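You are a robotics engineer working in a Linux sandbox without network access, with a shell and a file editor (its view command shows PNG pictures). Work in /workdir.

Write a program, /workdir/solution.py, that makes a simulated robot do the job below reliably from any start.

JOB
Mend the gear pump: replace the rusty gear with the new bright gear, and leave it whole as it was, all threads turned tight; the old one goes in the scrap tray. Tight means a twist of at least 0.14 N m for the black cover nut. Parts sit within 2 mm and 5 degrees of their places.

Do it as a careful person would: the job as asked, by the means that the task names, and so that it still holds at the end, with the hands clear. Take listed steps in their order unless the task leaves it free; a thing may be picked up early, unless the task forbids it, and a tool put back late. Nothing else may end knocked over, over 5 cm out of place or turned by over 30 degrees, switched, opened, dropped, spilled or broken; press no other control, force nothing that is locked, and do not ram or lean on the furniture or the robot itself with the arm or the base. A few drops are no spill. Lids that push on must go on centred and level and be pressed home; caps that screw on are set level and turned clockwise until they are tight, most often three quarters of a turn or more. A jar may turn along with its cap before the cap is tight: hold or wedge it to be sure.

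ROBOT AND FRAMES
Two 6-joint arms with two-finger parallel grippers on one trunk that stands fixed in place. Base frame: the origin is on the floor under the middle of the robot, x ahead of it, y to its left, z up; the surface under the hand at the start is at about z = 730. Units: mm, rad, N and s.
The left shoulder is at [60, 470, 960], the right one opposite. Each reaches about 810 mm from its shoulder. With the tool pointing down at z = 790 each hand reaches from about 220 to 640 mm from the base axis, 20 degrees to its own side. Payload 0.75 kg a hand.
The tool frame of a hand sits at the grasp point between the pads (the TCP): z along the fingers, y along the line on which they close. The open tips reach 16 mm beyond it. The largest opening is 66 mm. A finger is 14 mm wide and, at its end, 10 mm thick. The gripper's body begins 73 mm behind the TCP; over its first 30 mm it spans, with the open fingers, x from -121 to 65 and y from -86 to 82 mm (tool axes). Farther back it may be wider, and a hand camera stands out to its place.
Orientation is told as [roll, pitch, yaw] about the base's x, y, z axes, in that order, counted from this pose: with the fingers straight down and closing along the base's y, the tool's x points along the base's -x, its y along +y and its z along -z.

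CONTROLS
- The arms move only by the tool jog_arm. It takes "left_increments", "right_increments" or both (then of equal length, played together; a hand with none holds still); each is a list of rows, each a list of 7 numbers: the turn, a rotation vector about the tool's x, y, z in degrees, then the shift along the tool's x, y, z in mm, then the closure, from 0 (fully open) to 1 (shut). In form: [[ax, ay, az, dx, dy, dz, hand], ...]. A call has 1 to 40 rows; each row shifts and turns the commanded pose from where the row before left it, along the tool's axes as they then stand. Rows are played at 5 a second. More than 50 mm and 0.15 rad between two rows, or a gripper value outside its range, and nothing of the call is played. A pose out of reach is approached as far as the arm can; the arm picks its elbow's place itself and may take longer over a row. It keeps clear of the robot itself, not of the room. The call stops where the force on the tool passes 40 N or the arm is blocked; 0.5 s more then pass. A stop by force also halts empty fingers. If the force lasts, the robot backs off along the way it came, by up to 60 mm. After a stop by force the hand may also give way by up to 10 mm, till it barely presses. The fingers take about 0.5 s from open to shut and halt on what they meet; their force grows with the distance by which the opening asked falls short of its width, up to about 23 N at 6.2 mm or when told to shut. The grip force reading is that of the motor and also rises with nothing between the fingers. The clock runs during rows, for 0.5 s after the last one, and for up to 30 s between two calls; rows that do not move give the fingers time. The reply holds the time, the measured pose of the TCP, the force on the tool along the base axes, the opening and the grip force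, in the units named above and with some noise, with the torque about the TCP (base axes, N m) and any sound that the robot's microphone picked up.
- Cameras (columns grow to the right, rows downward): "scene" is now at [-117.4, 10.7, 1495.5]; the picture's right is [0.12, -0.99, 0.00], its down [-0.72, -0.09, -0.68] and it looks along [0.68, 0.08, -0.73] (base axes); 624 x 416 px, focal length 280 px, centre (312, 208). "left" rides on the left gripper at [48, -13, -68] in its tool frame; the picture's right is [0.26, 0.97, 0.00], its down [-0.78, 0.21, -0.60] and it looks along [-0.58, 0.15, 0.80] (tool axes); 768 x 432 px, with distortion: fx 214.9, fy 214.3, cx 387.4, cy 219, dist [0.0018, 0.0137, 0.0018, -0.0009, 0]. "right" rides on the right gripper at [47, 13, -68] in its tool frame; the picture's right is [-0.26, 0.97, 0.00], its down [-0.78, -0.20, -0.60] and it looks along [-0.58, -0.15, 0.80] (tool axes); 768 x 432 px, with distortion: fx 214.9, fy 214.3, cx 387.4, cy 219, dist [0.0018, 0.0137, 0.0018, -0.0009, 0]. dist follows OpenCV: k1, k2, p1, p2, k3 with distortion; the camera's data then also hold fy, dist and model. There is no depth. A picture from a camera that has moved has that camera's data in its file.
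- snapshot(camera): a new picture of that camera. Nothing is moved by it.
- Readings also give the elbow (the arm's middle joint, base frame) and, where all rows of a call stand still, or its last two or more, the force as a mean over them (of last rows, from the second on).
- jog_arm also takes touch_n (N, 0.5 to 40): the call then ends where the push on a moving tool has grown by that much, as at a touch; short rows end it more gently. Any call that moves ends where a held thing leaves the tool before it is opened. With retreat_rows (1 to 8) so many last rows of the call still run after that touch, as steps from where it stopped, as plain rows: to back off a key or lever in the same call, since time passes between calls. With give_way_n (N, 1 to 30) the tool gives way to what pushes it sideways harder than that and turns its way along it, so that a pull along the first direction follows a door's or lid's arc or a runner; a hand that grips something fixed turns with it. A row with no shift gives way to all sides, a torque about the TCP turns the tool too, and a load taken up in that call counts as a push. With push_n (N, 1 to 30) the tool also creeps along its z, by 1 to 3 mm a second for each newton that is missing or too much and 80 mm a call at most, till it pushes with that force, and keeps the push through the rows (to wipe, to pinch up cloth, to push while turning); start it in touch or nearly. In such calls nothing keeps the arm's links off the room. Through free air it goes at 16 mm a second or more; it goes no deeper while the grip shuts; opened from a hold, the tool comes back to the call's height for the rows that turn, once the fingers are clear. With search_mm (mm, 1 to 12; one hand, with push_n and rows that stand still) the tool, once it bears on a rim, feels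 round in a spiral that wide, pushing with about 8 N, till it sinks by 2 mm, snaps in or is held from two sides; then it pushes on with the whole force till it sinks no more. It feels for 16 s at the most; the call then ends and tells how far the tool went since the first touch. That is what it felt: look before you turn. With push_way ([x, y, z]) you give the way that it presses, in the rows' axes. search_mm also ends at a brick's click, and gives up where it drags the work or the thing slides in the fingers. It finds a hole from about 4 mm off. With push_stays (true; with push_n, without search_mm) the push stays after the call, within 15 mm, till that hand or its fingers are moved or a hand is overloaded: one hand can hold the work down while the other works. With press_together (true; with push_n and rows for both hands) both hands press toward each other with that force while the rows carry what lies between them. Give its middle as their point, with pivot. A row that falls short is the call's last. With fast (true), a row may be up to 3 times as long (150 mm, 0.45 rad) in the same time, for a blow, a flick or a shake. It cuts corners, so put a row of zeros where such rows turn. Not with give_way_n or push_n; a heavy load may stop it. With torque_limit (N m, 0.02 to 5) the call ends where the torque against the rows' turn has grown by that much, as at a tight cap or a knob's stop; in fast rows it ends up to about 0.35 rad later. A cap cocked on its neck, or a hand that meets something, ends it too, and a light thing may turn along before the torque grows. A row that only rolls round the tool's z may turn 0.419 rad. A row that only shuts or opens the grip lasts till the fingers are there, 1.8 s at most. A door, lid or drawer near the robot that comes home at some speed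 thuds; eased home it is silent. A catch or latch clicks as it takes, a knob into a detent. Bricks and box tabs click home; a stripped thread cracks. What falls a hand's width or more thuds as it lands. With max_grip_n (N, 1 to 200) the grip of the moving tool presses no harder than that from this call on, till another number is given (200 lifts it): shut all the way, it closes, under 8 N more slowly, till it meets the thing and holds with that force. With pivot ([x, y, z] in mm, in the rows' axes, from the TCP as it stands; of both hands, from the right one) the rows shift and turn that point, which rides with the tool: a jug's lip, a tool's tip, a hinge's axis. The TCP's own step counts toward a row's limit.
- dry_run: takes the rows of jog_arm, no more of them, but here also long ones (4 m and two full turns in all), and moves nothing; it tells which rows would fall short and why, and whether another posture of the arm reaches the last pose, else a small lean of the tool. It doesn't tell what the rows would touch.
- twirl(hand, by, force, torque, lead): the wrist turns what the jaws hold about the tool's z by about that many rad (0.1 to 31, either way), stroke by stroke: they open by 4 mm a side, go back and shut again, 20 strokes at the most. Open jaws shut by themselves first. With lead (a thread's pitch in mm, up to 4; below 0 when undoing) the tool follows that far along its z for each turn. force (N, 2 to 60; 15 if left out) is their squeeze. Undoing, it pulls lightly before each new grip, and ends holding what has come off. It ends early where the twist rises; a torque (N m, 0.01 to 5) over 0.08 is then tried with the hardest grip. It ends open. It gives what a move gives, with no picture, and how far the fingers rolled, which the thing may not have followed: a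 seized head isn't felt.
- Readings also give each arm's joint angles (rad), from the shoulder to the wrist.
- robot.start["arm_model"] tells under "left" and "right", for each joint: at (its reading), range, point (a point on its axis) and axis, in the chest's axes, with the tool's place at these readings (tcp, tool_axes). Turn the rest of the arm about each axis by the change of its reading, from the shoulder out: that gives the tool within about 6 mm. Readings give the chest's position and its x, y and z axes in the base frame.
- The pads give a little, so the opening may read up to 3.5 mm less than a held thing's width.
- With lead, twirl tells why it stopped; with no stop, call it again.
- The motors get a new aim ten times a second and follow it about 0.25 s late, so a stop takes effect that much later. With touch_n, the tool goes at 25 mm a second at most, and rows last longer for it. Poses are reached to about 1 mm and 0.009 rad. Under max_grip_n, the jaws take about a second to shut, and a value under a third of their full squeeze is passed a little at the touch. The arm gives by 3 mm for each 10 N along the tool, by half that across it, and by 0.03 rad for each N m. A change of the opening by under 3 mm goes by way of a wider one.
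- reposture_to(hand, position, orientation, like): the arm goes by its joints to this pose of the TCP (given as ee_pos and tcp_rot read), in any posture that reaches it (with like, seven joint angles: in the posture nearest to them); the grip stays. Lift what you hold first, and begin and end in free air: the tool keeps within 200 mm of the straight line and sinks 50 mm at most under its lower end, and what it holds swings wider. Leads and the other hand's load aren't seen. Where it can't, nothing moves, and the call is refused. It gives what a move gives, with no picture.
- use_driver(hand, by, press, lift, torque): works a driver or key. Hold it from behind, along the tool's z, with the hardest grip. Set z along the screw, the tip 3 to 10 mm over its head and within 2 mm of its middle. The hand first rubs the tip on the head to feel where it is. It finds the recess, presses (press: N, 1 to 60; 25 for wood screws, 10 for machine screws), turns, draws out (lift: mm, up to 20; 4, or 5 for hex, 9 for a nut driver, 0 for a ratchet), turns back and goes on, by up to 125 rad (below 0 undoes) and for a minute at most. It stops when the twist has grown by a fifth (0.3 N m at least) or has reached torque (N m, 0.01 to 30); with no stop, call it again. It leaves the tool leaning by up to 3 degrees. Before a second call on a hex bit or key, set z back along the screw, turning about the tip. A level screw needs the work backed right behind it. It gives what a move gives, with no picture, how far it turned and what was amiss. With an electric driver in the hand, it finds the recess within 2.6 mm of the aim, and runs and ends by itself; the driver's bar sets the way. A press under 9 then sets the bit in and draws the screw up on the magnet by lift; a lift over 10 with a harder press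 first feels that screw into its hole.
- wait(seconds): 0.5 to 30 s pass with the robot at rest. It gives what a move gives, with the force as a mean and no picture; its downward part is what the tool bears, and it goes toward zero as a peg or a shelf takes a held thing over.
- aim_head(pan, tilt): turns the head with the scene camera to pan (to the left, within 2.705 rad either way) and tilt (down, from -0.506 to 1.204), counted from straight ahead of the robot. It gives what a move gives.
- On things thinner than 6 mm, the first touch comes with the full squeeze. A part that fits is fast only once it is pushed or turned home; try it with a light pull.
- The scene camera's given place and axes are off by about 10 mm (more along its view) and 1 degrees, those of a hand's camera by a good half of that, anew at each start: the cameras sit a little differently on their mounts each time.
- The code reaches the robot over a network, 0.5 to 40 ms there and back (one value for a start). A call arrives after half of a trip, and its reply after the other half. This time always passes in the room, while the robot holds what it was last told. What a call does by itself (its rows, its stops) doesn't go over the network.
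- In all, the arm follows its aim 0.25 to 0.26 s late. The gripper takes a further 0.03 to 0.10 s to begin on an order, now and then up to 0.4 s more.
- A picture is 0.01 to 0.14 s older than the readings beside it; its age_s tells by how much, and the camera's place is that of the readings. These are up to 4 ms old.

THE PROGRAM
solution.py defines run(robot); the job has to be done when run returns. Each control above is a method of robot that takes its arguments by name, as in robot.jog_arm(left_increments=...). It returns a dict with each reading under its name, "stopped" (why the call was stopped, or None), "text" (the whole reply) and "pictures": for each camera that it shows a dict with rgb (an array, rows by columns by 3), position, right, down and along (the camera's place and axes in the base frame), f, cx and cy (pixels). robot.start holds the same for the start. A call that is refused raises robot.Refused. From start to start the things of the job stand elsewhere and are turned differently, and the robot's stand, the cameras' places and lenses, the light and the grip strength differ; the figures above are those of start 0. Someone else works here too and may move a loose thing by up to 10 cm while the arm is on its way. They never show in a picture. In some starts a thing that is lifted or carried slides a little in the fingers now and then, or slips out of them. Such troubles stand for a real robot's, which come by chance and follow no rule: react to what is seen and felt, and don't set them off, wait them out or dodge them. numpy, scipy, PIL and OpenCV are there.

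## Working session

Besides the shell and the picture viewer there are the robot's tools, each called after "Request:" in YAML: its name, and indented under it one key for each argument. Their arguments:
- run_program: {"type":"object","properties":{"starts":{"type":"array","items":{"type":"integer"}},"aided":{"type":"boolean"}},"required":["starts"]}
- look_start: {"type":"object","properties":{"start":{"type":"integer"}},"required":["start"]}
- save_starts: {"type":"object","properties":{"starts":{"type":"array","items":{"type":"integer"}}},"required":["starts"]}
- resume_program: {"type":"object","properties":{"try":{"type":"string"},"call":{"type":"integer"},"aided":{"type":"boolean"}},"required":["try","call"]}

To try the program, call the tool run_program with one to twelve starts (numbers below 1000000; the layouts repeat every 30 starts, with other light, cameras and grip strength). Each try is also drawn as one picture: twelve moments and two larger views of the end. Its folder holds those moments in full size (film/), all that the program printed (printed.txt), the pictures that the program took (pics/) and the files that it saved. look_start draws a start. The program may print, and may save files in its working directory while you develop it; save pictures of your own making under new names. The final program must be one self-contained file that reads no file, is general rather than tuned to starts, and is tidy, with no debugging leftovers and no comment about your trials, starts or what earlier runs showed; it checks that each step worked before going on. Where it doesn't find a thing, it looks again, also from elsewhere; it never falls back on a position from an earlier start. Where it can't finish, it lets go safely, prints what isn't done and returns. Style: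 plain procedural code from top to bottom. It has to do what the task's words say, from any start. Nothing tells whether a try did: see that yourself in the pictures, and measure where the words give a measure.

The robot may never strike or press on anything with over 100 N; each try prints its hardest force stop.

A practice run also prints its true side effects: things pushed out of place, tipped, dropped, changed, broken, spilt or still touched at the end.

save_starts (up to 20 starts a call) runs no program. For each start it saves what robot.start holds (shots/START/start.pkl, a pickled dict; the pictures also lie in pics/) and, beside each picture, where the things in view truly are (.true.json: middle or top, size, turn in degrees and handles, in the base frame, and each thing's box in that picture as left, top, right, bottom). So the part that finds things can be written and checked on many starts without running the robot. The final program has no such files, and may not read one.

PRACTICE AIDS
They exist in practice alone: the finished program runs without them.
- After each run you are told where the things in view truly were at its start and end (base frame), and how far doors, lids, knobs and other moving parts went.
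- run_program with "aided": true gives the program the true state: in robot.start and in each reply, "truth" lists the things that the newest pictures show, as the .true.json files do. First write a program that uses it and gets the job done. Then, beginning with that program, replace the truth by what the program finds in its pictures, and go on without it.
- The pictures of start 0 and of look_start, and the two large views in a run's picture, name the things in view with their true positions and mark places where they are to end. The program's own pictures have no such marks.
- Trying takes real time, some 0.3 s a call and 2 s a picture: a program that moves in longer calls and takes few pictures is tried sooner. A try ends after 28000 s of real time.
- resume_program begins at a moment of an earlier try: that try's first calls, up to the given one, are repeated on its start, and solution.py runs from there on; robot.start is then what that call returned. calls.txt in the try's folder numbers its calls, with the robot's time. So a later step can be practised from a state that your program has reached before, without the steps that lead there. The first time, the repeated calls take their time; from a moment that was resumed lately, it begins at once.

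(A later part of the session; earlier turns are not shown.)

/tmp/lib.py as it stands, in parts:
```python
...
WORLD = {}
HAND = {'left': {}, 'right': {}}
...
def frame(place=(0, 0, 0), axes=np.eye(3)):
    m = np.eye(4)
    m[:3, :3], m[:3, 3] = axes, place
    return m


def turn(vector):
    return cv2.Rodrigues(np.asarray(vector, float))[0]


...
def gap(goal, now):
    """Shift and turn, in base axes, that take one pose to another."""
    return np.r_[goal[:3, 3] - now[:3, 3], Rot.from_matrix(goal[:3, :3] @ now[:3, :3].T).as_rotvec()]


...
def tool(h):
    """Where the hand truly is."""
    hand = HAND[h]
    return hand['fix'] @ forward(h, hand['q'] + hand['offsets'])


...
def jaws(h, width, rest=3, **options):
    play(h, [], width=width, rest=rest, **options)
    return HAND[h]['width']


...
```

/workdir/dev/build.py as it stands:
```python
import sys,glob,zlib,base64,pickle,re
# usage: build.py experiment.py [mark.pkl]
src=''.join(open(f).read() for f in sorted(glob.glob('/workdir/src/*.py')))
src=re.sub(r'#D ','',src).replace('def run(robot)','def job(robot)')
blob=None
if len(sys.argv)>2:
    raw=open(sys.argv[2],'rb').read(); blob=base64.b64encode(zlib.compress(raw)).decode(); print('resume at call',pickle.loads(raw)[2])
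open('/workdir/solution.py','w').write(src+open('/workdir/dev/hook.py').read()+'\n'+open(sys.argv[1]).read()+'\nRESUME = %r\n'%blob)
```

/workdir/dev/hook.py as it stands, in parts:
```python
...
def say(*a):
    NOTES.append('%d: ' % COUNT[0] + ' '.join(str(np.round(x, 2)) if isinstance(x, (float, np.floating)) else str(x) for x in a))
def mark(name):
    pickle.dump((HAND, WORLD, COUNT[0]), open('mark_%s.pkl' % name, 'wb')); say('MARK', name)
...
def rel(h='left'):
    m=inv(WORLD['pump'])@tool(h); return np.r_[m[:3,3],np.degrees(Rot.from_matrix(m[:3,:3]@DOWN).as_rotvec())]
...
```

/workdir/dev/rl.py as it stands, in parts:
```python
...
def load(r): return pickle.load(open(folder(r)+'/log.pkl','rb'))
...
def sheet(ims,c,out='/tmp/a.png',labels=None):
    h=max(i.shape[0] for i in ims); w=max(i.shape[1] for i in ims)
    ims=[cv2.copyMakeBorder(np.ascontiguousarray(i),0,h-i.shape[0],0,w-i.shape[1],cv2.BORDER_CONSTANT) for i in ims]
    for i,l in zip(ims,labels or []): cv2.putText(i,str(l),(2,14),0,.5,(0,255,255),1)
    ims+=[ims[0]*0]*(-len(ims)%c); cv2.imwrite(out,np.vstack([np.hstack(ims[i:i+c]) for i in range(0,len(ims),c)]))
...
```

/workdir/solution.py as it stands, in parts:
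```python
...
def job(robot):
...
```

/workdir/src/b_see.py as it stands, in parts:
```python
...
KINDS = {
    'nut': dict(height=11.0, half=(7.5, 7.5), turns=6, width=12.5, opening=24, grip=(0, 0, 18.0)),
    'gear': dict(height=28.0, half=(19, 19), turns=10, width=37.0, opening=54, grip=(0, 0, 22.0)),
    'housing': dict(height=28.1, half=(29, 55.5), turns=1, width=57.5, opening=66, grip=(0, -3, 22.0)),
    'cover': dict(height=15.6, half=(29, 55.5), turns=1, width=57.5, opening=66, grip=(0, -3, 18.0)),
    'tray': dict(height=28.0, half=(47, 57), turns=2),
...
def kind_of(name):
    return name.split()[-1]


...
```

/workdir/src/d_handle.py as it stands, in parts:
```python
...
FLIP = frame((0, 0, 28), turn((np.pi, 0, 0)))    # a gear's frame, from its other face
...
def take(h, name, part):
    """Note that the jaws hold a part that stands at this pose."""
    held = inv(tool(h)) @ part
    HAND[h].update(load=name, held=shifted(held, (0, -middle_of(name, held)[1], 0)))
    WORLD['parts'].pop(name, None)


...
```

```bash
cd /workdir; for d in runs/028_*; do echo == $d; grep -v -E "^[0-9]+: (view|fingers|tall)" $d/notes.txt | grep -v -E "sight .* \[\] " | cut -c1-260; done
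```

```text
== runs/028_start200
54: sight new gear [(0.98, array([  13.05, -167.5 ,  -25.78]), 8, 0), (0.97, array([  14.08, -167.79,  -28.63]), 9, 0)] ['[14, -169, -13] y-117 t0']
56: sight new gear [(0.99, array([  13.03, -168.45,  -25.86]), 8, 0)] ['[14, -169, -13] y-117 t0']
68: at grip new gear [ 0.76  1.33 -0.3   0.01 -0.11  0.04] [  12.28 -169.78   -3.56    0.01    0.11   26.71]
71: load new gear 0.99 [ 0.16 -0.69  0.1 ] [-1.77 -0.05 23.95]
73: load new gear 1.0 [-0.51 -0.29 -0.1 ] [-2.04  0.21 24.16]
75: load new gear 0.95 [ 0.11  0.15 -0.14] [-2.86 -0.09 25.14]
84: load new gear 0.94 [0.4  0.72 0.23] [-1.97 -0.12 24.41]
84: set down new gear [0.08 0.53 0.44] 0.37 [-150.53  -22.74  -22.45   -0.21    0.16   49.9 ]
89: MARK ready
91: sight new gear [(0.99, array([-148.89,  -19.96,  -46.23]), 31, 0), (0.97, array([-149.28,  -20.07,  -45.13]), 31, 0)] ['[-148, -21, -33] y-94 t0']
95: sight new gear [(0.99, array([-213.49,   17.31,  -47.52]), 30, 0), (0.98, array([-213.57,   17.5 ,  -48.  ]), 30, 0)] ['[-213, 16, -33] y-95 t0']
97: sight new gear [(0.79, array([-212.02,   17.88,  -46.76]), 30, 0), (0.73, array([-212.38,   17.77,  -46.91]), 30, 0)] ['[-213, 16, -33] y-95 t0']
112: at grip new gear [ 0.08  0.03 -0.48  0.24  0.31  0.21] [-207.07   18.99  -26.15  -57.27   -6.73 -158.1 ]
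115: load new gear 1.0 [-0.07  1.72  0.04] [ 8.22 -0.1   2.3 ]
117: load new gear 0.88 [-1.12  5.67  1.3 ] [ 8.89  0.29 12.86]
128: RESULT laid ['[-132, -22, -28] y1 t90']
128: MARK drop0
140: lying new gear [(4.8, array([-131.79,  -21.12,  -28.3 ])), (4.61, array([-131.79,  -21.15,  -28.3 ])), (4.61, array([-133.79,  -21.04,  -28.3 ])), (4.6, array([-129.79,  -20.08,  -28.3 ])), (4.55, array([-133.79,  -20.77,  -28.3 ])), (4.1, array([-131.24,
152: lying new gear [(4.78, array([-129.79,  -20.31,  -28.3 ])), (4.67, array([-131.78,  -21.95,  -28.3 ])), (4.65, array([-133.78,  -21.71,  -28.3 ])), (4.62, array([-131.79,  -21.13,  -28.3 ])), (4.51, array([-133.78,  -21.95,  -28.3 ])), (4.16, array([-131.
170: at grip new gear [-0.29 -0.09  0.24  0.03 -0.05 -0.16] [-129.53  -14.64  -22.8   -34.4   -34.62  -84.63]
173: load new gear None None None
175: load new gear None None None
175: RESULT failed a place is out of reach of the left hand ['[-130, -22, -14] y1 t90']
== runs/028_start201
54: sight new gear [(1.0, array([  35.81, -211.55,  -27.79]), 15, 0), (0.92, array([  37.15, -211.95,  -32.2 ]), 15, 0)] ['[40, -209, -13] y-75 t0']
56: sight new gear [(0.96, array([  35.77, -211.54,  -28.6 ]), 15, 0)] ['[40, -209, -13] y-75 t0']
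70: at grip new gear [ 0.94  0.58  1.12 -0.04 -0.06  0.01] [  34.84 -212.13   -7.72    0.09   -0.02  141.12]
73: load new gear 0.93 [-0.14 -0.01  0.04] [ 0.83 -0.12 21.13]
75: load new gear 0.97 [-0.11  0.   -0.07] [ 0.85 -0.06 21.1 ]
77: load new gear 0.96 [ 0.07  0.1  -0.13] [ 1.07 -0.12 20.87]
87: load new gear 0.96 [-0.01 -0.    0.05] [ 1.05 -0.09 20.9 ]
87: set down new gear [-1.72 -0.9   0.09] 0.07 [-150.67 -108.75  -26.3     0.1    -0.29   29.99]
92: MARK ready
94: sight new gear [(0.98, array([-149.01, -107.11,  -46.39]), 12, 0), (0.96, array([-149.39, -107.19,  -45.43]), 12, 0)] ['[-149, -107, -33] y174 t0']
96: sight new gear [(0.93, array([-146.48, -106.9 ,  -47.28]), 12, 0)] ['[-149, -107, -33] y174 t0']
113: at grip new gear [ 0.46 -1.33  3.11 -0.11 -0.3  -0.32] [-144.86 -100.86  -30.27  -39.73  -25.54 -108.16]
116: load new gear 0.75 [0.96 3.81 1.75] [ 7.08 -0.4  18.33]
118: load new gear 0.8 [-2.21 -1.74  2.24] [ 6.99 -0.41 14.27]
131: RESULT laid ['[-96, 73, -28] y146 t90']
131: MARK drop0
143: lying new gear [(5.04, array([-97.39,  72.01, -28.3 ])), (4.91, array([-97.42,  73.99, -28.3 ])), (4.85, array([-98.24,  72.79, -28.3 ])), (4.73, array([-99.2 ,  73.43, -28.3 ])), (4.44, array([-96.05,  70.49, -28.3 ])), (4.15, array([-98.22,  71.97, -28.
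155: lying new gear [(4.88, array([-97.48,  71.88, -28.3 ])), (4.72, array([-95.57,  71.76, -28.3 ])), (4.69, array([-96.4 ,  74.59, -28.3 ])), (4.57, array([-99.35,  73.21, -28.3 ])), (4.21, array([-97.92,  68.65, -28.3 ])), (4.19, array([-97.66,  74.1 , -28.
172: at grip new gear [-0.18 -0.46  1.16  0.04  0.52 -0.17] [-100.48   67.76  -23.72   21.1   -41.05   52.79]
175: load new gear None None None
177: load new gear None None None
179: load new gear None None None
193: load new gear None None None
193: set down new gear [2.25 2.06 4.26] 7.95 [-146.81 -104.26  -24.11  -23.07   32.74   67.94]
198: sight new gear [(1.0, array([-149.03, -108.39,  -46.46]), 10, 0), (0.94, array([-149.47, -108.45,  -45.25]), 10, 0)] ['[-150, -109, -33] y172 t0']
200: sight new gear [(1.0, array([-149.29, -108.75,  -46.88]), 10, 0)] ['[-150, -109, -33] y172 t0']
214: at grip new gear [-0.21 -0.87  0.29  0.    0.3  -0.14] [-149.08 -107.88  -25.17    0.02   -0.3    -7.81]
217: load new gear 0.96 [ 0.16 -0.47  0.16] [-1.02 -0.06 23.24]
219: load new gear 0.94 [ 0.12 -0.02  0.08] [-1.11 -0.12 23.32]
219: RESULT got 0 88 calls; tilt 0.4 ['[-149, -107, -18] y172 t0']
221: load new gear 0.93 [ 0.08 -0.01 -0.06] [-0.87 -0.22 23.06]
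231: load new gear 0.92 [-0.22  0.18 -0.1 ] [-1.04 -0.06 23.32]
231: set down new gear [ 0.42 -1.18 -0.4 ] 0.21 [-150.2  -108.99  -24.39    0.14   -0.1   -32.57]
236: sight new gear [(0.99, array([-150.11, -109.88,  -47.43]), 21, 0), (0.97, array([-150.4 , -109.92,  -46.62]), 21, 0)] ['[-151, -110, -33] y147 t0']
238: sight new gear [(0.94, array([-149.02, -110.27,  -46.93]), 21, 0)] ['[-151, -110, -33] y147 t0']
254: at grip new gear [-0.25  0.61  1.63  0.33 -0.21 -0.02] [-144.77 -107.62  -28.43  -49.16  -17.68 -133.48]
257: load new gear 0.85 [1.38 1.53 0.06] [ 8.8  -0.61 13.64]
259: load new gear 0.89 [-1.38  0.5   2.77] [ 8.82  0.18 13.63]
271: RESULT laid ['[-107, 114, -28] y-162 t90']
271: MARK drop1
283: lying new gear [(4.6, array([-105.2 ,  115.09,  -28.3 ])), (4.55, array([-105.29,  115.18,  -28.3 ])), (4.36, array([-107.43,  113.96,  -28.3 ])), (4.34, array([-106.86,  113.99,  -28.3 ])), (4.32, array([-107.06,  114.53,  -28.3 ])), (4.26, array([-105.8
295: lying new gear [(4.71, array([-105.56,  114.09,  -28.3 ])), (4.66, array([-105.39,  115.6 ,  -28.3 ])), (4.52, array([-107.59,  114.55,  -28.3 ])), (4.46, array([-107.12,  114.84,  -28.3 ])), (4.45, array([-106.07,  115.94,  -28.3 ])), (4.45, array([-107.
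313: at grip new gear [ 1.38  0.22  0.27 -0.01 -0.56  0.61] [-108.87  119.09  -22.83  -27.32  -37.89  -66.41]
316: load new gear None None None
318: load new gear None None None
318: RESULT failed a place is out of reach of the left hand ['[-105, 112, -12] y-162 t90']
== runs/028_start203
54: sight new gear [(0.99, array([  -2.1 , -179.79,  -27.07]), 29, 0), (0.97, array([  -1.45, -180.16,  -29.63]), 29, 0)] ['[1, -179, -13] y-97 t0']
56: sight new gear [(0.99, array([  -2.3 , -180.84,  -26.66]), 29, 0)] ['[1, -179, -13] y-97 t0']
70: at grip new gear [ 0.49 -0.42 -0.43 -0.03  0.06  0.  ] [  -2.79 -180.42   -4.24    0.01   -0.07   47.26]
73: load new gear 0.91 [0.12 0.61 0.06] [-0.35 -0.18 23.05]
75: load new gear 0.93 [ 0.05 -0.04 -0.01] [-0.34 -0.19 23.02]
77: load new gear 0.9 [ 0.01  0.13 -0.11] [-0.3  -0.25 23.03]
88: load new gear 0.94 [ 0.28 -0.22  0.14] [-0.57 -0.39 23.28]
88: set down new gear [1.77 1.26 0.33] 0.98 [-142.26 -100.12  -23.7     1.08   -1.05   29.13]
93: MARK ready
95: sight new gear [(1.0, array([-140.02,  -98.91,  -46.12]), 11, 0), (0.99, array([-140.35,  -98.99,  -45.18]), 11, 0)] ['[-139, -98, -33] y-115 t0']
97: sight new gear [(0.99, array([-139.83,  -98.18,  -47.68]), 11, 0)] ['[-139, -98, -33] y-115 t0']
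115: at grip new gear [ 0.96  0.15  0.5  -0.22 -0.14  0.11] [-138.61  -93.66  -28.06  -39.99  -25.16 -109.56]
118: load new gear 0.81 [-0.65 -0.12  0.34] [ 9.08  0.14 16.58]
120: load new gear 0.85 [-0.19 -0.58 -0.28] [ 6.64  0.79 19.29]
132: RESULT laid ['[-104, -13, -28] y-2 t90']
132: MARK drop0
144: lying new gear [(4.89, array([-104.21,  -13.75,  -28.3 ])), (4.83, array([-102.21,  -13.25,  -28.3 ])), (4.61, array([-102.21,  -13.15,  -28.3 ])), (4.61, array([-102.21,  -13.21,  -28.3 ])), (4.46, array([-106.21,  -12.98,  -28.3 ])), (4.22, array([-102.
156: lying new gear [(4.82, array([-104.21,  -13.34,  -28.3 ])), (4.66, array([-104.21,  -14.46,  -28.3 ])), (4.59, array([-104.21,  -14.39,  -28.3 ])), (4.55, array([-104.21,  -12.78,  -28.3 ])), (4.38, array([-106.21,  -12.57,  -28.3 ])), (4.21, array([-102.
175: at grip new gear [-1.03  1.73 -1.57  0.23  0.05 -0.18] [-105.48  -12.17  -19.64   -2.66  -30.92  -91.15]
178: load new gear None None None
180: load new gear None None None
182: load new gear None None None
184: load new gear None None None
184: set down new gear [-1.51  5.89 35.03] 30.92 [-144.66  -93.59    3.44  -58.03  -64.59  -68.23]
187: load new gear None None None
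187: set down new gear [-0.76  5.7  36.11] 30.35 [-143.89  -93.62    4.51  -58.49  -64.94  -67.87]
190: load new gear None None None
197: load new gear None None None
197: set down new gear [-0.26  6.36 33.99] 31.0 [-143.07  -36.06    2.4   -57.02  -64.52  -64.67]
204: load new gear None None None
204: set down new gear [ 0.32  6.04 34.63] 30.83 [-142.5   -36.33    3.03  -57.07  -64.71  -64.53]
207: load new gear None None None
209: load new gear None None None
213: load new gear None None None
213: set down new gear [-3.8   4.74 35.95] 30.74 [-99.33 -94.72   4.35 -55.01 -66.83 -65.79]
216: load new gear None None None
216: set down new gear [-3.85  4.63 36.34] 30.63 [-99.39 -94.79   4.74 -55.1  -66.91 -65.76]
219: load new gear None None None
221: load new gear None None None
221: RESULT failed the way of the left hand is blocked ['[-140, 7, 31] y171 t62']
== runs/028_start204
54: sight new gear [(1.0, array([   5.8 , -191.43,  -25.53]), 12, 0), (1.0, array([   6.77, -191.81,  -27.97]), 12, 0)] ['[6, -191, -13] y-114 t0']
56: sight new gear [(0.99, array([   6.02, -191.87,  -25.94]), 12, 0)] ['[6, -191, -13] y-114 t0']
71: at grip new gear [ 0.95 -0.14  1.17 -0.09  0.15  0.13] [   5.07 -191.72   -5.11    0.05   -0.17   29.37]
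74: load new gear 0.99 [0.18 0.03 0.03] [ 0.26 -0.01 22.4 ]
76: load new gear 0.99 [-0.17 -0.24 -0.06] [ 0.    0.02 22.63]
78: load new gear 0.88 [0.32 0.38 0.12] [ 0.21 -0.09 22.55]
90: load new gear 0.94 [-0.09 -0.16 -0.07] [ 0.15 -0.04 22.53]
90: set down new gear [0.48 0.86 1.24] 0.62 [-155.72  -75.82  -23.52    0.72   -0.67   30.86]
95: MARK ready
97: sight new gear [(0.96, array([-154.88,  -77.11,  -43.54]), 14, 0), (0.94, array([-154.47,  -77.01,  -44.61]), 14, 0)] ['[-155, -75, -33] y-113 t0']
99: sight new gear [(0.98, array([-156.21,  -76.27,  -45.26]), 13, 0)] ['[-155, -75, -33] y-113 t0']
115: at grip new gear [-0.27 -0.71 -0.45 -0.07 -0.23 -0.18] [-153.92  -70.83  -24.69  -39.44  -25.82 -107.53]
118: load new gear 0.76 [-0.98 -1.5   0.22] [ 6.7   1.21 23.12]
120: load new gear 0.75 [-0.47  0.33 -0.62] [ 7.16  1.36 22.75]
133: RESULT laid ['[-138, 199, -28] y-144 t90']
133: MARK drop0
145: lying new gear [(4.58, array([-139.06,  197.22,  -28.3 ])), (4.46, array([-137.43,  199.29,  -28.3 ])), (4.4, array([-136.89,  200.52,  -28.3 ])), (4.4, array([-139.63,  198.44,  -28.3 ])), (4.3, array([-136.01,  198.08,  -28.3 ])), (4.17, array([-137.29,
157: lying new gear [(4.56, array([-140.59,  197.06,  -28.3 ])), (4.43, array([-136.77,  198.8 ,  -28.3 ])), (4.43, array([-139.01,  199.16,  -28.3 ])), (4.43, array([-139.21,  198.3 ,  -28.3 ])), (4.32, array([-135.64,  198.02,  -28.3 ])), (4.19, array([-138.
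173: at grip new gear [ 1.11 -1.13  0.05 -0.25 -0.27 -0.07] [-138.14  193.89  -22.62   49.86  -23.38  121.72]
176: load new gear None None None
178: load new gear None None None
180: LOST new gear [-155.8   -67.28   49.21  -22.14   31.59   68.49] ['[-125, 99, -28] y140 t90']
194: lying new gear [(2.66, array([ 40.17, -71.79, -28.3 ])), (2.64, array([ 42.17, -71.47, -28.3 ])), (2.62, array([ 42.14, -75.84, -28.3 ])), (2.22, array([-126.3,  101.2,  -28.3])), (2.22, array([-123.95,  101.6 ,  -28.3 ]))] ['[-125, 99, -28] y140 t90']
206: lying new gear [] ['[-125, 99, -28] y140 t90']
214: lying new gear [] ['[-125, 99, -28] y140 t90']
222: lying new gear [] ['[-125, 99, -28] y140 t90']
228: lying new gear [] ['[-125, 99, -28] y140 t90']
234: lying new gear [(2.59, array([-124.98,   96.36,  -28.3 ])), (2.0, array([-128.15,   96.61,  -28.3 ])), (1.99, array([-117.85,   91.32,  -28.3 ]))] ['[-125, 99, -28] y140 t90']
246: lying new gear [(4.86, array([-127.31,   97.98,  -28.3 ])), (4.75, array([-126.13,   98.98,  -28.3 ])), (4.69, array([-127.47,   97.79,  -28.3 ])), (4.48, array([-127.53,   97.34,  -28.3 ])), (4.29, array([-127.36,   95.29,  -28.3 ])), (4.18, array([-130.
258: lying new gear [(4.9, array([-127.68,   97.54,  -28.3 ])), (4.72, array([-126.5 ,   98.55,  -28.3 ])), (4.7, array([-127.84,   99.34,  -28.3 ])), (4.43, array([-128.03,   98.73,  -28.3 ])), (4.23, array([-128.52,   95.42,  -28.3 ])), (4.14, array([-130.88
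274: at grip new gear [-0.7  -0.29 -0.28  0.23  0.39 -0.65] [-124.17  101.11  -21.28  -36.54  -17.71 -125.67]
277: load new gear None None None
279: load new gear None None None
279: RESULT failed a place is out of reach of the left hand ['[-126, 98, -13] y139 t90']
```

```bash
cd /workdir; python dev/rl.py 028_start204 172 182 | cut -c1-330; python - <<'EOF'
import sys; sys.path.insert(0,'/workdir/dev'); from rl import *
L=load('028_start204'); ims=[]
for e in L:
    if e['name']=='snapshot' and e['n'] in (157,176,178,180): ims.append(cv2.imdecode(e['reply']['pictures']['left']['rgb'],1)[:,:,::-1])
sheet(ims,2)
EOF
grep -h LOST runs/0{19,20,21,22,24,25,26}*/notes.txt | cut -c1-200
```

```text
172 jog_a play 2 P [290.5 267.9 756.7] [ 49.7 -23.1 122.1] F [-3.4, 2.8, 3.1] T [0.06, 0.06, 0.0] w 54.0 0.1   
173 jog_a play 2 P [289.9 268.5 753.8] [ 50.  -23.2 122.1] F [-4.2, 3.5, 3.2] T [0.09, 0.05, 0.03] w 54.0 0.0   
174 jog_a play 1 P [290.6 268.2 753.9] [ 49.9 -23.2 122.2] F [-2.2, 2.1, -0.6] T [-0.13, -0.09, -0.01] w 54.0 0.1   
175 jog_a play 3 P [290.6 268.2 753.9] [ 49.9 -23.1 122.1] F [-1.3, 0.4, 0.7] T [0.13, 0.04, -0.03] w 35.9 29.2   
176 snap left
177 jog_a play 6 P [290.7 268.2 765.3] [ 50.2 -22.5 120.8] F [3.5, -3.5, -5.9] T [-0.08, -0.11, 0.03] w 35.9 29.0   
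178 snap left
179 jog_a play 24 P [274.3   7.2 825.6] [-22.3  31.5  68.9] F [-0.3, 0.0, -3.4] T [-0.01, -0.09, 0.11] w 0.0 23.0  stopped in row 22 (left hand): the held thing left the tool; the commanded pose is now the measured one ['heard: thud', 'stopped in row 22 (left hand): the held thing left the tool; the commanded pose is now the mea
180 snap left
181 jog_a play 3 P [273.2   8.1 825.7] [-21.8  31.6  68.8] F [1.1, -1.7, -2.5] T [0.03, 0.1, -0.08] w 53.8 0.1   
182 jog_a play 6 P [277.    5.8 890.7] [-24.   31.3  68.2] F [-1.2, 1.4, -3.9] T [-0.08, -0.07, 0.11] w 53.8 0.1   
68: LOST new gear ['bright [413, -125, 749] y-93 t90']
64: LOST new gear ['bright [448, -80, 764] y-101 t0']
194: LOST new gear ['bright [321, 266, 744] y19 t0']
71: LOST new gear ['bright [473, -20, 764] y-96 t0']
    say('LOST', hand['load'], truth(hand['load'].split()[-1]))
214: LOST new gear ['bright [360, 242, 744] y91 t0']
518: LOST housing [-86.08 120.42  89.74   0.05   1.31 -20.47] ['[-112, 154, -33] y-11 t0']
545: LOST housing [-92.46 131.13  88.86   0.61   1.25 -24.1 ] ['[-112, 178, -33] y7 t0']
366: LOST cover [  0.68  -1.08  86.92   0.25   0.13 -90.13] ['[0, -1, 37] y-90 t0']
487: LOST old gear [-136.99 -105.85   38.7     0.35   -1.5    51.26] ['[-168, -39, -33] y20 t0']
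97: LOST new gear [-198.53 -176.63   -2.46    5.98   -5.58   98.92] ['[-189, -190, -33] y-89 t0']
471: LOST old gear [-149.81  -44.03   43.33    1.46    0.08  -29.28] ['[-163, -62, -33] y46 t0']
626: LOST cover [-100.16  214.23   88.53    0.75    0.73  -12.09] ['[-116, 252, -40] y-1 t0']
```

View /tmp/a.png

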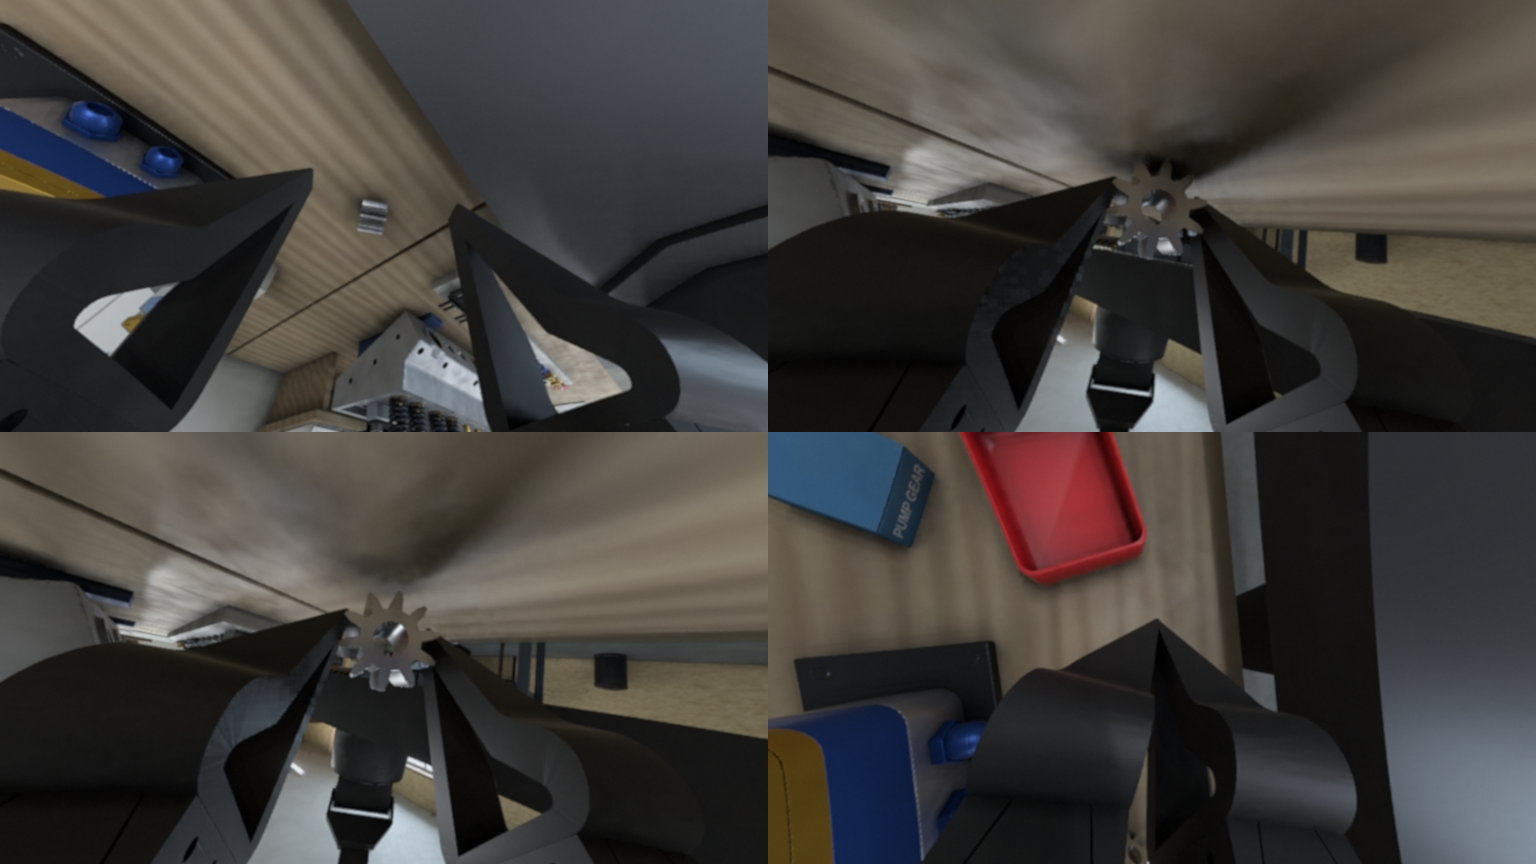

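```bash
cd /workdir; cat > /tmp/p.py <<'EOF'
import sys; sys.path.insert(0,'/workdir/dev'); from ed import *
sub('d_handle',"""    held = inv(tool(h)) @ part
    HAND""","""    held = inv(tool(h)) @ part
    if held[2, 2] > 0:
        held = held @ FLIP
    HAND""")
EOF
python /tmp/p.py; cat dev/e16.py; ls runs/023_start1; for s in 1 21 5 7; do echo == $s; grep -A14 -E "MARK.*hous|LOST new gear" runs/023_start$s/notes.txt | tail -n 16| cut -c1-220; tail -n 22 runs/023_start$s/notes.txt | head -8 | cut -c1-220; done
```

```text
def views_of(name):
    last = WORLD['parts'][name]; top = last[:3, 3] + (0, 0, 28)
    for by, distance, yaw in (((0, 0), 130, 0), ((0, -40), 120, -1.3), ((0, 40), 120, 1.3), ((-60, 0), 110, 0), ((40, 0), 120, -2.6)):
        pose = view_pose('left', top + (*by, 0), distance, yaw)
        if pose is not None:
            travel('left', pose, width=OPENING); hand_picture('left')
    say('DROPPED', name, truth(name))
def main(robot):
    rng = np.random.default_rng(int(abs(robot.start['left_ee_pos'][0]) * 10))
    set_up(robot); get_ready(); pump = WORLD['pump']
    WORLD['parts']['new gear'] = raised(WORLD['parts']['carton'], 20)
    for _ in range(5):
        if span('left', WORLD['parts']['new gear'][:3, 3]) > 590: bring_near('new gear')
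    seats = {'housing': pump, 'cover': raised(pump, HOUSING_TOP)}
    WORLD['fitted'].update(seats, **{name: pump @ flat(*stud, COVER_TOP) for name, stud in zip(NUTS, STUDS)})
    for name, stud in zip(NUTS, STUDS):
        unscrew('left', name, stud); park(name, grips(name))
    take_off('cover'); take_off('housing'); mark('open')
    seat, choices = find_rusty('left'); WORLD['parts']['old gear'] = seat
    for name, ch, to, (a, b) in (('old gear', choices, WORLD['parts']['tray'], (25, 65)), ('new gear', choices, WORLD['parts']['new gear'], (20, 60)),
                                 ('housing', grips('housing'), WORLD['parts']['housing'], (12, 90)), ('cover', grips('cover'), WORLD['parts']['cover'], (60, 130))):
        get_hold(name, ch)
        d = to[:3, 3] - pump[:3, 3]; d[2] = 0; d /= norm(d); s = rng.uniform(a, b)
        travel('left', bringing('left', pump[:3, 3] + d * s + (0, 0, 72), -np.pi / 2 * (1 - s / 200)))
        say('drop', name, d * s)
        if HAND['left']['load']: lose_load('left')
        views_of(name)
calls.txt
film
film.png
log.pkl
mark_open.pkl
notes.txt
pics
printed.txt
solution.py
== 1
477: LOST new gear [-28.53   6.85  94.98  -0.23  -0.11 -76.83] ['[0, 15, 15] y-91 t0', '[-29, 8, 89] y-94 t0']
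489: DROPPED new gear ['[0, 15, 15] y-91 t0', '[-158, -67, -29] y10 t0']
491: sight housing [(-96, array([ 11.33, 310.09, -46.93,  94.81])), (-61, array([ 11.34, 310.03, -46.74, -85.23]))] ['[11, 309, -33] y5 t0']
493: sight housing [(-89, array([ 11.97, 310.46, -46.47,  94.91])), (-57, array([ 12.04, 310.44, -46.41, -85.08]))] ['[11, 309, -33] y5 t0']
498: at grip housing [ -1.31   1.75 -25.2    0.13   0.55  -0.09] [ 16.26 308.96   0.73  -0.16  -0.55   4.99]
503: sight housing [(-95, array([ 11.94, 310.31, -46.49,  94.83])), (-60, array([ 11.97, 310.25, -46.33, -85.2 ]))] ['[11, 309, -33] y5 t0']
505: sight housing [(-89, array([ 11.37, 310.32, -47.2 ,  94.8 ])), (-60, array([ 11.82, 310.28, -47.06, -85.24]))] ['[11, 309, -33] y5 t0']
511: at grip housing [  0.05   1.63 -25.31  -0.03   0.65   0.03] [ 14.3  308.93   0.11   0.    -0.66   4.77]
516: sight housing [(-95, array([ 11.79, 310.34, -46.54,  94.84])), (-61, array([ 11.82, 310.3 , -46.4 , -85.2 ]))] ['[11, 309, -33] y5 t0']
518: sight housing [(-89, array([ 11.3 , 310.62, -46.98,  94.92])), (-56, array([ 11.34, 310.59, -46.92, -85.08]))] ['[11, 309, -33] y5 t0']
523: at grip housing [ -1.1    2.09 -25.68   0.28   0.7    0.14] [ 15.38 308.78   0.71  -0.31  -0.68   4.78]
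528: sight housing [(-97, array([ 11.3 , 310.61, -46.93,  94.98])), (-63, array([ 11.34, 310.58, -46.79, -85.05]))] ['[11, 309, -33] y5 t0']
530: sight housing [(-88, array([ 12.04, 310.03, -46.71,  94.87])), (-58, array([ 12.13, 310.01, -46.63, -85.1 ]))] ['[11, 309, -33] y5 t0']
535: at grip housing [ -1.07   1.01 -25.23  -0.16   1.04   0.24] [ 16.1  309.27   0.52   0.12  -1.05   4.62]
540: sight housing [(-93, array([ 11.49, 310.81, -46.85,  94.82])), (-60, array([ 11.52, 310.78, -46.74, -85.2 ]))] ['[11, 309, -33] y5 t0']
542: sight housing [(-92, array([ 11.67, 310.57, -46.95,  94.89])), (-59, array([ 12.12, 310.54, -46.89, -85.08]))] ['[11, 309, -33] y5 t0']
547: at grip housing [ -0.69   1.22 -25.29  -0.23   0.47   0.34] [ 15.34 309.61   0.34   0.21  -0.48   4.54]
552: sight housing [(-94, array([ 11.4 , 310.23, -46.83,  94.78])), (-59, array([ 11.42, 310.17, -46.71, -85.24]))] ['[11, 309, -33] y5 t0']
554: sight housing [(-90, array([ 12.04, 309.97, -46.48,  94.72])), (-58, array([ 12.46, 309.98, -46.46, -85.29]))] ['[11, 309, -33] y5 t0']
560: at grip housing [ -1.22   1.83 -24.53   0.29  -0.42  -0.02] [ 16.24 308.38   0.05  -0.27   0.44   4.73]
565: sight housing [(-96, array([ 11.66, 310.14, -46.81,  94.75])), (-61, array([ 11.69, 310.1 , -46.69, -85.29]))] ['[11, 309, -33] y5 t0']
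567: sight housing [(-89, array([ 11.73, 310.08, -46.72,  94.88])), (-57, array([ 11.79, 310.05, -46.65, -85.1 ]))] ['[11, 309, -33] y5 t0']
571: at grip housing [ -1.3    0.25 -26.21   0.06   0.57  -0.14] [ 16.02 310.08   1.49  -0.09  -0.57   5.02]
== 21
493: LOST new gear [-26.97 -19.99  93.51  -0.68   0.73 -74.95] ['[0, 15, 15] y-90 t0', '[-28, -21, 86] y-129 t1']
505: DROPPED new gear ['[0, 15, 15] y-90 t0', '[-377, 24, -620] y7 t90']
507: sight housing [(-91, array([  5.18, 315.21, -44.89,  98.75])), (-57, array([  5.19, 315.18, -44.8 , -81.26]))] ['[3, 314, -33] y9 t0']
509: sight housing [(-87, array([  5.11, 315.58, -45.38,  98.8 ])), (-58, array([  5.12, 315.54, -45.3 , -81.21]))] ['[3, 314, -33] y9 t0']
512: at grip housing [ -0.39   1.14 -30.67   0.07   0.44   0.17] [  8.48 314.91   7.29  -0.1   -0.43   8.63]
517: sight housing [(-90, array([  5.31, 314.8 , -45.27,  98.74])), (-59, array([  5.33, 314.76, -45.16, -81.28]))] ['[3, 314, -33] y9 t0']
519: sight housing [(-84, array([  5.1 , 315.02, -45.36,  98.76])), (-55, array([  5.13, 314.99, -45.27, -81.24]))] ['[3, 314, -33] y9 t0']
523: at grip housing [ -0.32   0.93 -30.65  -0.04   0.46   0.37] [  8.39 314.55   7.29   0.01  -0.46   8.38]
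528: sight housing [(-91, array([  5.14, 314.88, -45.22,  98.75])), (-58, array([  5.15, 314.84, -45.08, -81.27]))] ['[3, 314, -33] y9 t0']
530: sight housing [(-84, array([  5.14, 315.  , -45.11,  98.77])), (-55, array([  5.16, 314.97, -45.03, -81.22]))] ['[3, 314, -33] y9 t0']
533: at grip housing [  0.29  -0.39 -30.43  -0.16  -0.04   0.1 ] [  7.82 315.85   7.33   0.16   0.03   8.67]
538: sight housing [(-89, array([  5.67, 314.78, -44.93,  98.81])), (-58, array([  5.68, 314.75, -44.78, -81.22]))] ['[3, 314, -33] y9 t0']
540: sight housing [(-88, array([  5.38, 315.23, -45.32,  98.79])), (-54, array([  5.39, 315.2 , -45.26, -81.2 ]))] ['[3, 314, -33] y9 t0']
544: at grip housing [ -0.76   1.31 -29.49  -0.02   0.52   0.11] [  9.11 314.38   6.18  -0.01  -0.52   8.67]
549: sight housing [(-90, array([  4.57, 314.91, -45.4 ,  98.65])), (-57, array([  4.58, 314.87, -45.27, -81.37]))] ['[3, 314, -33] y9 t0']
551: sight housing [(-87, array([  5.79, 314.9 , -44.93,  98.67])), (-56, array([  5.8 , 314.86, -44.84, -81.33]))] ['[3, 314, -33] y9 t0']
554: at grip housing [ -0.5   -0.03 -30.78   0.09   0.84  -0.17] [  9.26 315.38   7.84  -0.15  -0.84   8.83]
559: sight housing [(-91, array([  5.42, 315.23, -44.87,  98.74])), (-58, array([  5.43, 315.19, -44.75, -81.27]))] ['[3, 314, -33] y9 t0']
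561: sight housing [(-87, array([  5.15, 315.19, -45.12,  98.7 ]))] ['[3, 314, -33] y9 t0']
564: at grip housing [ -0.47   0.5  -30.8   -0.03   0.34   0.03] [  8.58 315.15   7.69   0.    -0.34   8.66]
569: sight housing [(-89, array([  4.99, 314.98, -45.51,  98.77])), (-58, array([  5.02, 314.95, -45.4 , -81.26]))] ['[3, 314, -33] y9 t0']
571: sight housing [(-88, array([  4.73, 314.97, -45.48,  98.77])), (-55, array([  4.74, 314.94, -45.43, -81.23]))] ['[3, 314, -33] y9 t0']
575: at grip housing [ -0.76   1.8  -29.25   0.01   0.51  -0.18] [  8.47 313.62   5.78  -0.05  -0.51   8.94]
== 5
511: LOST new gear [-54.23 -30.54  94.83  -0.14   0.03 -63.06] ['[0, 15, 15] y-89 t0', '[-52, -34, 89] y-81 t0']
523: DROPPED new gear ['[0, 15, 15] y-89 t0', '[-615, -287, -758] y-167 t90']
525: sight housing [(-95, array([  6.14, 308.65, -47.41,  95.41])), (-59, array([  6.16, 308.6 , -47.29, -84.63]))] ['[7, 309, -33] y6 t0']
527: sight housing [(-88, array([  7.03, 308.56, -46.57,  95.44])), (-57, array([  7.06, 308.5 , -46.49, -84.6 ]))] ['[7, 309, -33] y6 t0']
533: at grip housing [ -1.08   2.32 -22.84   0.25   0.76   0.84] [ 11.09 306.52  -1.73  -0.29  -0.75   4.59]
538: sight housing [(-94, array([  7.11, 308.59, -46.33,  95.52])), (-60, array([  7.13, 308.54, -46.2 , -84.51]))] ['[7, 309, -33] y6 t0']
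540: sight housing [(-89, array([  6.68, 308.21, -46.78,  95.34])), (-59, array([  6.7 , 308.15, -46.69, -84.67]))] ['[7, 309, -33] y6 t0']
546: at grip housing [ -0.47   0.54 -24.56   0.07   0.45  -0.04] [ 10.14 307.95  -0.22  -0.09  -0.45   5.37]
551: sight housing [(-94, array([  7.17, 308.69, -46.62,  95.44])), (-60, array([  7.19, 308.64, -46.5 , -84.59]))] ['[7, 309, -33] y6 t0']
553: sight housing [(-89, array([  7.18, 308.18, -46.63,  95.35])), (-58, array([  7.19, 308.14, -46.56, -84.64]))] ['[7, 309, -33] y6 t0']
560: at grip housing [  0.33   2.15 -20.61   0.04   0.16  -0.3 ] [  9.82 306.31  -4.02  -0.04  -0.16   5.65]
565: sight housing [(-91, array([  7.06, 308.42, -46.64,  95.44])), (-59, array([  7.07, 308.38, -46.52, -84.59]))] ['[7, 309, -33] y6 t0']
567: sight housing [(-90, array([  6.78, 308.06, -46.92,  95.3 ])), (-56, array([  6.8 , 308.01, -46.85, -84.72]))] ['[7, 309, -33] y6 t0']
573: at grip housing [ -0.76   1.8  -22.04   0.04   0.63  -0.04] [ 10.52 306.53  -2.88  -0.07  -0.63   5.34]
578: sight housing [(-94, array([  6.61, 308.32, -46.67,  95.32])), (-60, array([  6.63, 308.28, -46.53, -84.72]))] ['[7, 309, -33] y6 t0']
580: sight housing [(-88, array([  6.94, 308.66, -46.7 ,  95.39])), (-55, array([  6.95, 308.61, -46.62, -84.6 ]))] ['[7, 309, -33] y6 t0']
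586: at grip housing [ -2.25   0.95 -23.75  -0.01   0.76  -0.62] [ 12.18 307.98  -0.95  -0.03  -0.76   6.  ]
591: sight housing [(-95, array([  7.31, 308.79, -46.36,  95.38])), (-59, array([  7.32, 308.74, -46.2 , -84.63]))] ['[7, 309, -33] y6 t0']
593: sight housing [(-93, array([  6.93, 308.24, -46.78,  95.32])), (-57, array([  6.95, 308.22, -46.74, -84.7 ]))] ['[7, 309, -33] y6 t0']
600: at grip housing [ -1.1    1.05 -22.29  -0.05   0.6    0.34] [ 11.01 307.47  -2.49   0.02  -0.6    4.97]
605: sight housing [(-94, array([  7.31, 308.46, -46.53,  95.43])), (-59, array([  7.32, 308.43, -46.41, -84.6 ]))] ['[7, 309, -33] y6 t0']
607: sight housing [(-90, array([  6.77, 308.28, -46.91,  95.21])), (-56, array([  6.8 , 308.23, -46.83, -84.79]))] ['[7, 309, -33] y6 t0']
614: at grip housing [  1.29   1.24 -22.19  -0.21   0.4    0.37] [  8.46 307.32  -2.71   0.19  -0.41   4.84]
== 7
516: LOST new gear [-20.69  -2.88  90.25   0.42   0.83 -79.64] ['[0, 16, 15] y-90 t0', '[-21, -3, 82] y-98 t1']
528: DROPPED new gear ['[0, 16, 15] y-90 t0', '[-1302, -353, -758] y149 t90']
530: sight housing [(-93, array([ 12.13, 308.15, -47.93,  89.85])), (-59, array([ 12.14, 308.12, -47.83, -90.18]))] ['[13, 309, -33] y0 t0']
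532: sight housing [(-87, array([ 11.73, 308.4 , -47.97,  89.86])), (-55, array([ 11.75, 308.39, -47.95, -90.15]))] ['[13, 309, -33] y0 t0']
536: at grip housing [ -0.77  -0.59 -27.48   0.02   0.27  -0.15] [ 15.5  308.97   1.51  -0.02  -0.27   0.  ]
541: sight housing [(-96, array([ 11.96, 308.39, -47.8 ,  89.85])), (-59, array([ 11.98, 308.37, -47.74, -90.19]))] ['[13, 309, -33] y0 t0']
543: sight housing [(-85, array([ 11.95, 307.99, -48.26,  89.75])), (-58, array([ 11.97, 307.98, -48.23, -90.25]))] ['[13, 309, -33] y0 t0']
548: at grip housing [ -0.76   1.55 -25.65   0.36   0.6    0.18] [ 15.7  306.42  -0.6   -0.36  -0.6   -0.44]
553: sight housing [(-93, array([ 12.04, 308.46, -47.71,  89.86])), (-60, array([ 12.05, 308.43, -47.63, -90.16]))] ['[13, 309, -33] y0 t0']
555: sight housing [(-87, array([ 12.21, 308.29, -47.74,  89.81])), (-56, array([ 12.23, 308.3 , -47.73, -90.19]))] ['[13, 309, -33] y0 t0']
559: at grip housing [  0.     1.23 -25.89   0.4    0.42   0.04] [ 15.21 307.05   0.16  -0.4   -0.42  -0.24]
564: sight housing [(-94, array([ 12.16, 308.37, -47.55,  89.92])), (-60, array([ 12.17, 308.34, -47.47, -90.1 ]))] ['[13, 309, -33] y0 t0']
566: sight housing [(-87, array([ 12.53, 308.4 , -47.52,  89.88])), (-58, array([ 12.54, 308.41, -47.51, -90.13]))] ['[13, 309, -33] y0 t0']
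572: at grip housing [ -0.83   1.34 -24.55  -0.07   0.7    0.2 ] [ 16.35 307.06  -0.98   0.07  -0.7   -0.33]
577: sight housing [(-93, array([ 12.65, 308.18, -47.14,  89.99])), (-59, array([ 12.66, 308.16, -47.07, -90.03]))] ['[13, 309, -33] y0 t0']
579: sight housing [(-86, array([ 12.21, 307.94, -47.8 ,  89.82])), (-56, array([ 12.22, 307.92, -47.76, -90.17]))] ['[13, 309, -33] y0 t0']
585: at grip housing [ -1.21   0.63 -25.39  -0.06   1.05   0.23] [ 16.41 307.3   -0.41   0.06  -1.05  -0.42]
590: sight housing [(-96, array([ 11.67, 308.82, -47.74,  89.94])), (-58, array([ 11.69, 308.79, -47.66, -90.1 ]))] ['[13, 309, -33] y0 t0']
592: sight housing [(-89, array([ 11.93, 307.94, -47.51,  89.77])), (-56, array([ 11.94, 307.94, -47.5 , -90.24]))] ['[13, 309, -33] y0 t0']
597: at grip housing [ -0.64   1.49 -25.3    0.54   0.38  -0.  ] [ 15.56 306.43  -0.21  -0.54  -0.38  -0.23]
602: sight housing [(-94, array([ 12.27, 307.84, -47.12,  89.83])), (-60, array([ 12.29, 307.82, -47.04, -90.2 ]))] ['[13, 309, -33] y0 t0']
604: sight housing [(-88, array([ 11.83, 307.97, -48.26,  89.72])), (-56, array([ 11.84, 307.96, -48.23, -90.3 ]))] ['[13, 309, -33] y0 t0']
610: at grip housing [ -1.15   1.73 -25.47   0.16   0.53  -0.04] [ 15.97 306.22  -0.79  -0.16  -0.53  -0.25]
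```

```bash
cd /workdir; cat > dev/e19.py <<'EOF'
_glide = glide
PLAN = {}
def glide(h, *poses, **kw):
    load = HAND[h]['load']
    if load and len(poses) == 3 and PLAN.get(load) and norm(gap(poses[-1], tool(h))[:2]) > 80:
        PLAN[load] -= 1
        if PLAN[load] == 0:
            a, b = poses[:2]; whole = gap(b, a); wish = RNG[0].uniform(20, 95)
            mids = [frame(a[:3, 3] + whole[:3] * f, turn(whole[3:] * f) @ a[:3, :3]) for f in np.linspace(0.02, 0.98, 40)]
            mid = min(mids, key=lambda m: abs(norm((m[:3, 3] - WORLD['pump'][:3, 3])[:2]) - wish))
            _glide(h, a, mid, **kw); jaws(h, KINDS[kind_of(load)]['opening'] + 8 * (kind_of(load) == 'nut')); say('DROP', load, rel(h)); mark('drop_' + load.split()[0])
            return 'dropped'
    return _glide(h, *poses, **kw)
RNG = []
def main(robot):
    RNG.append(np.random.default_rng(int(abs(robot.start['left_ee_pos'][0]) * 10)))
    PLAN.update({'cover': int(RNG[0].integers(1, 3)), 'housing': int(RNG[0].integers(1, 3)), 'third nut': 1, 'second nut': 2})
    job(robot)
EOF
python dev/build.py dev/e18.py
```

```text
(no output)
```

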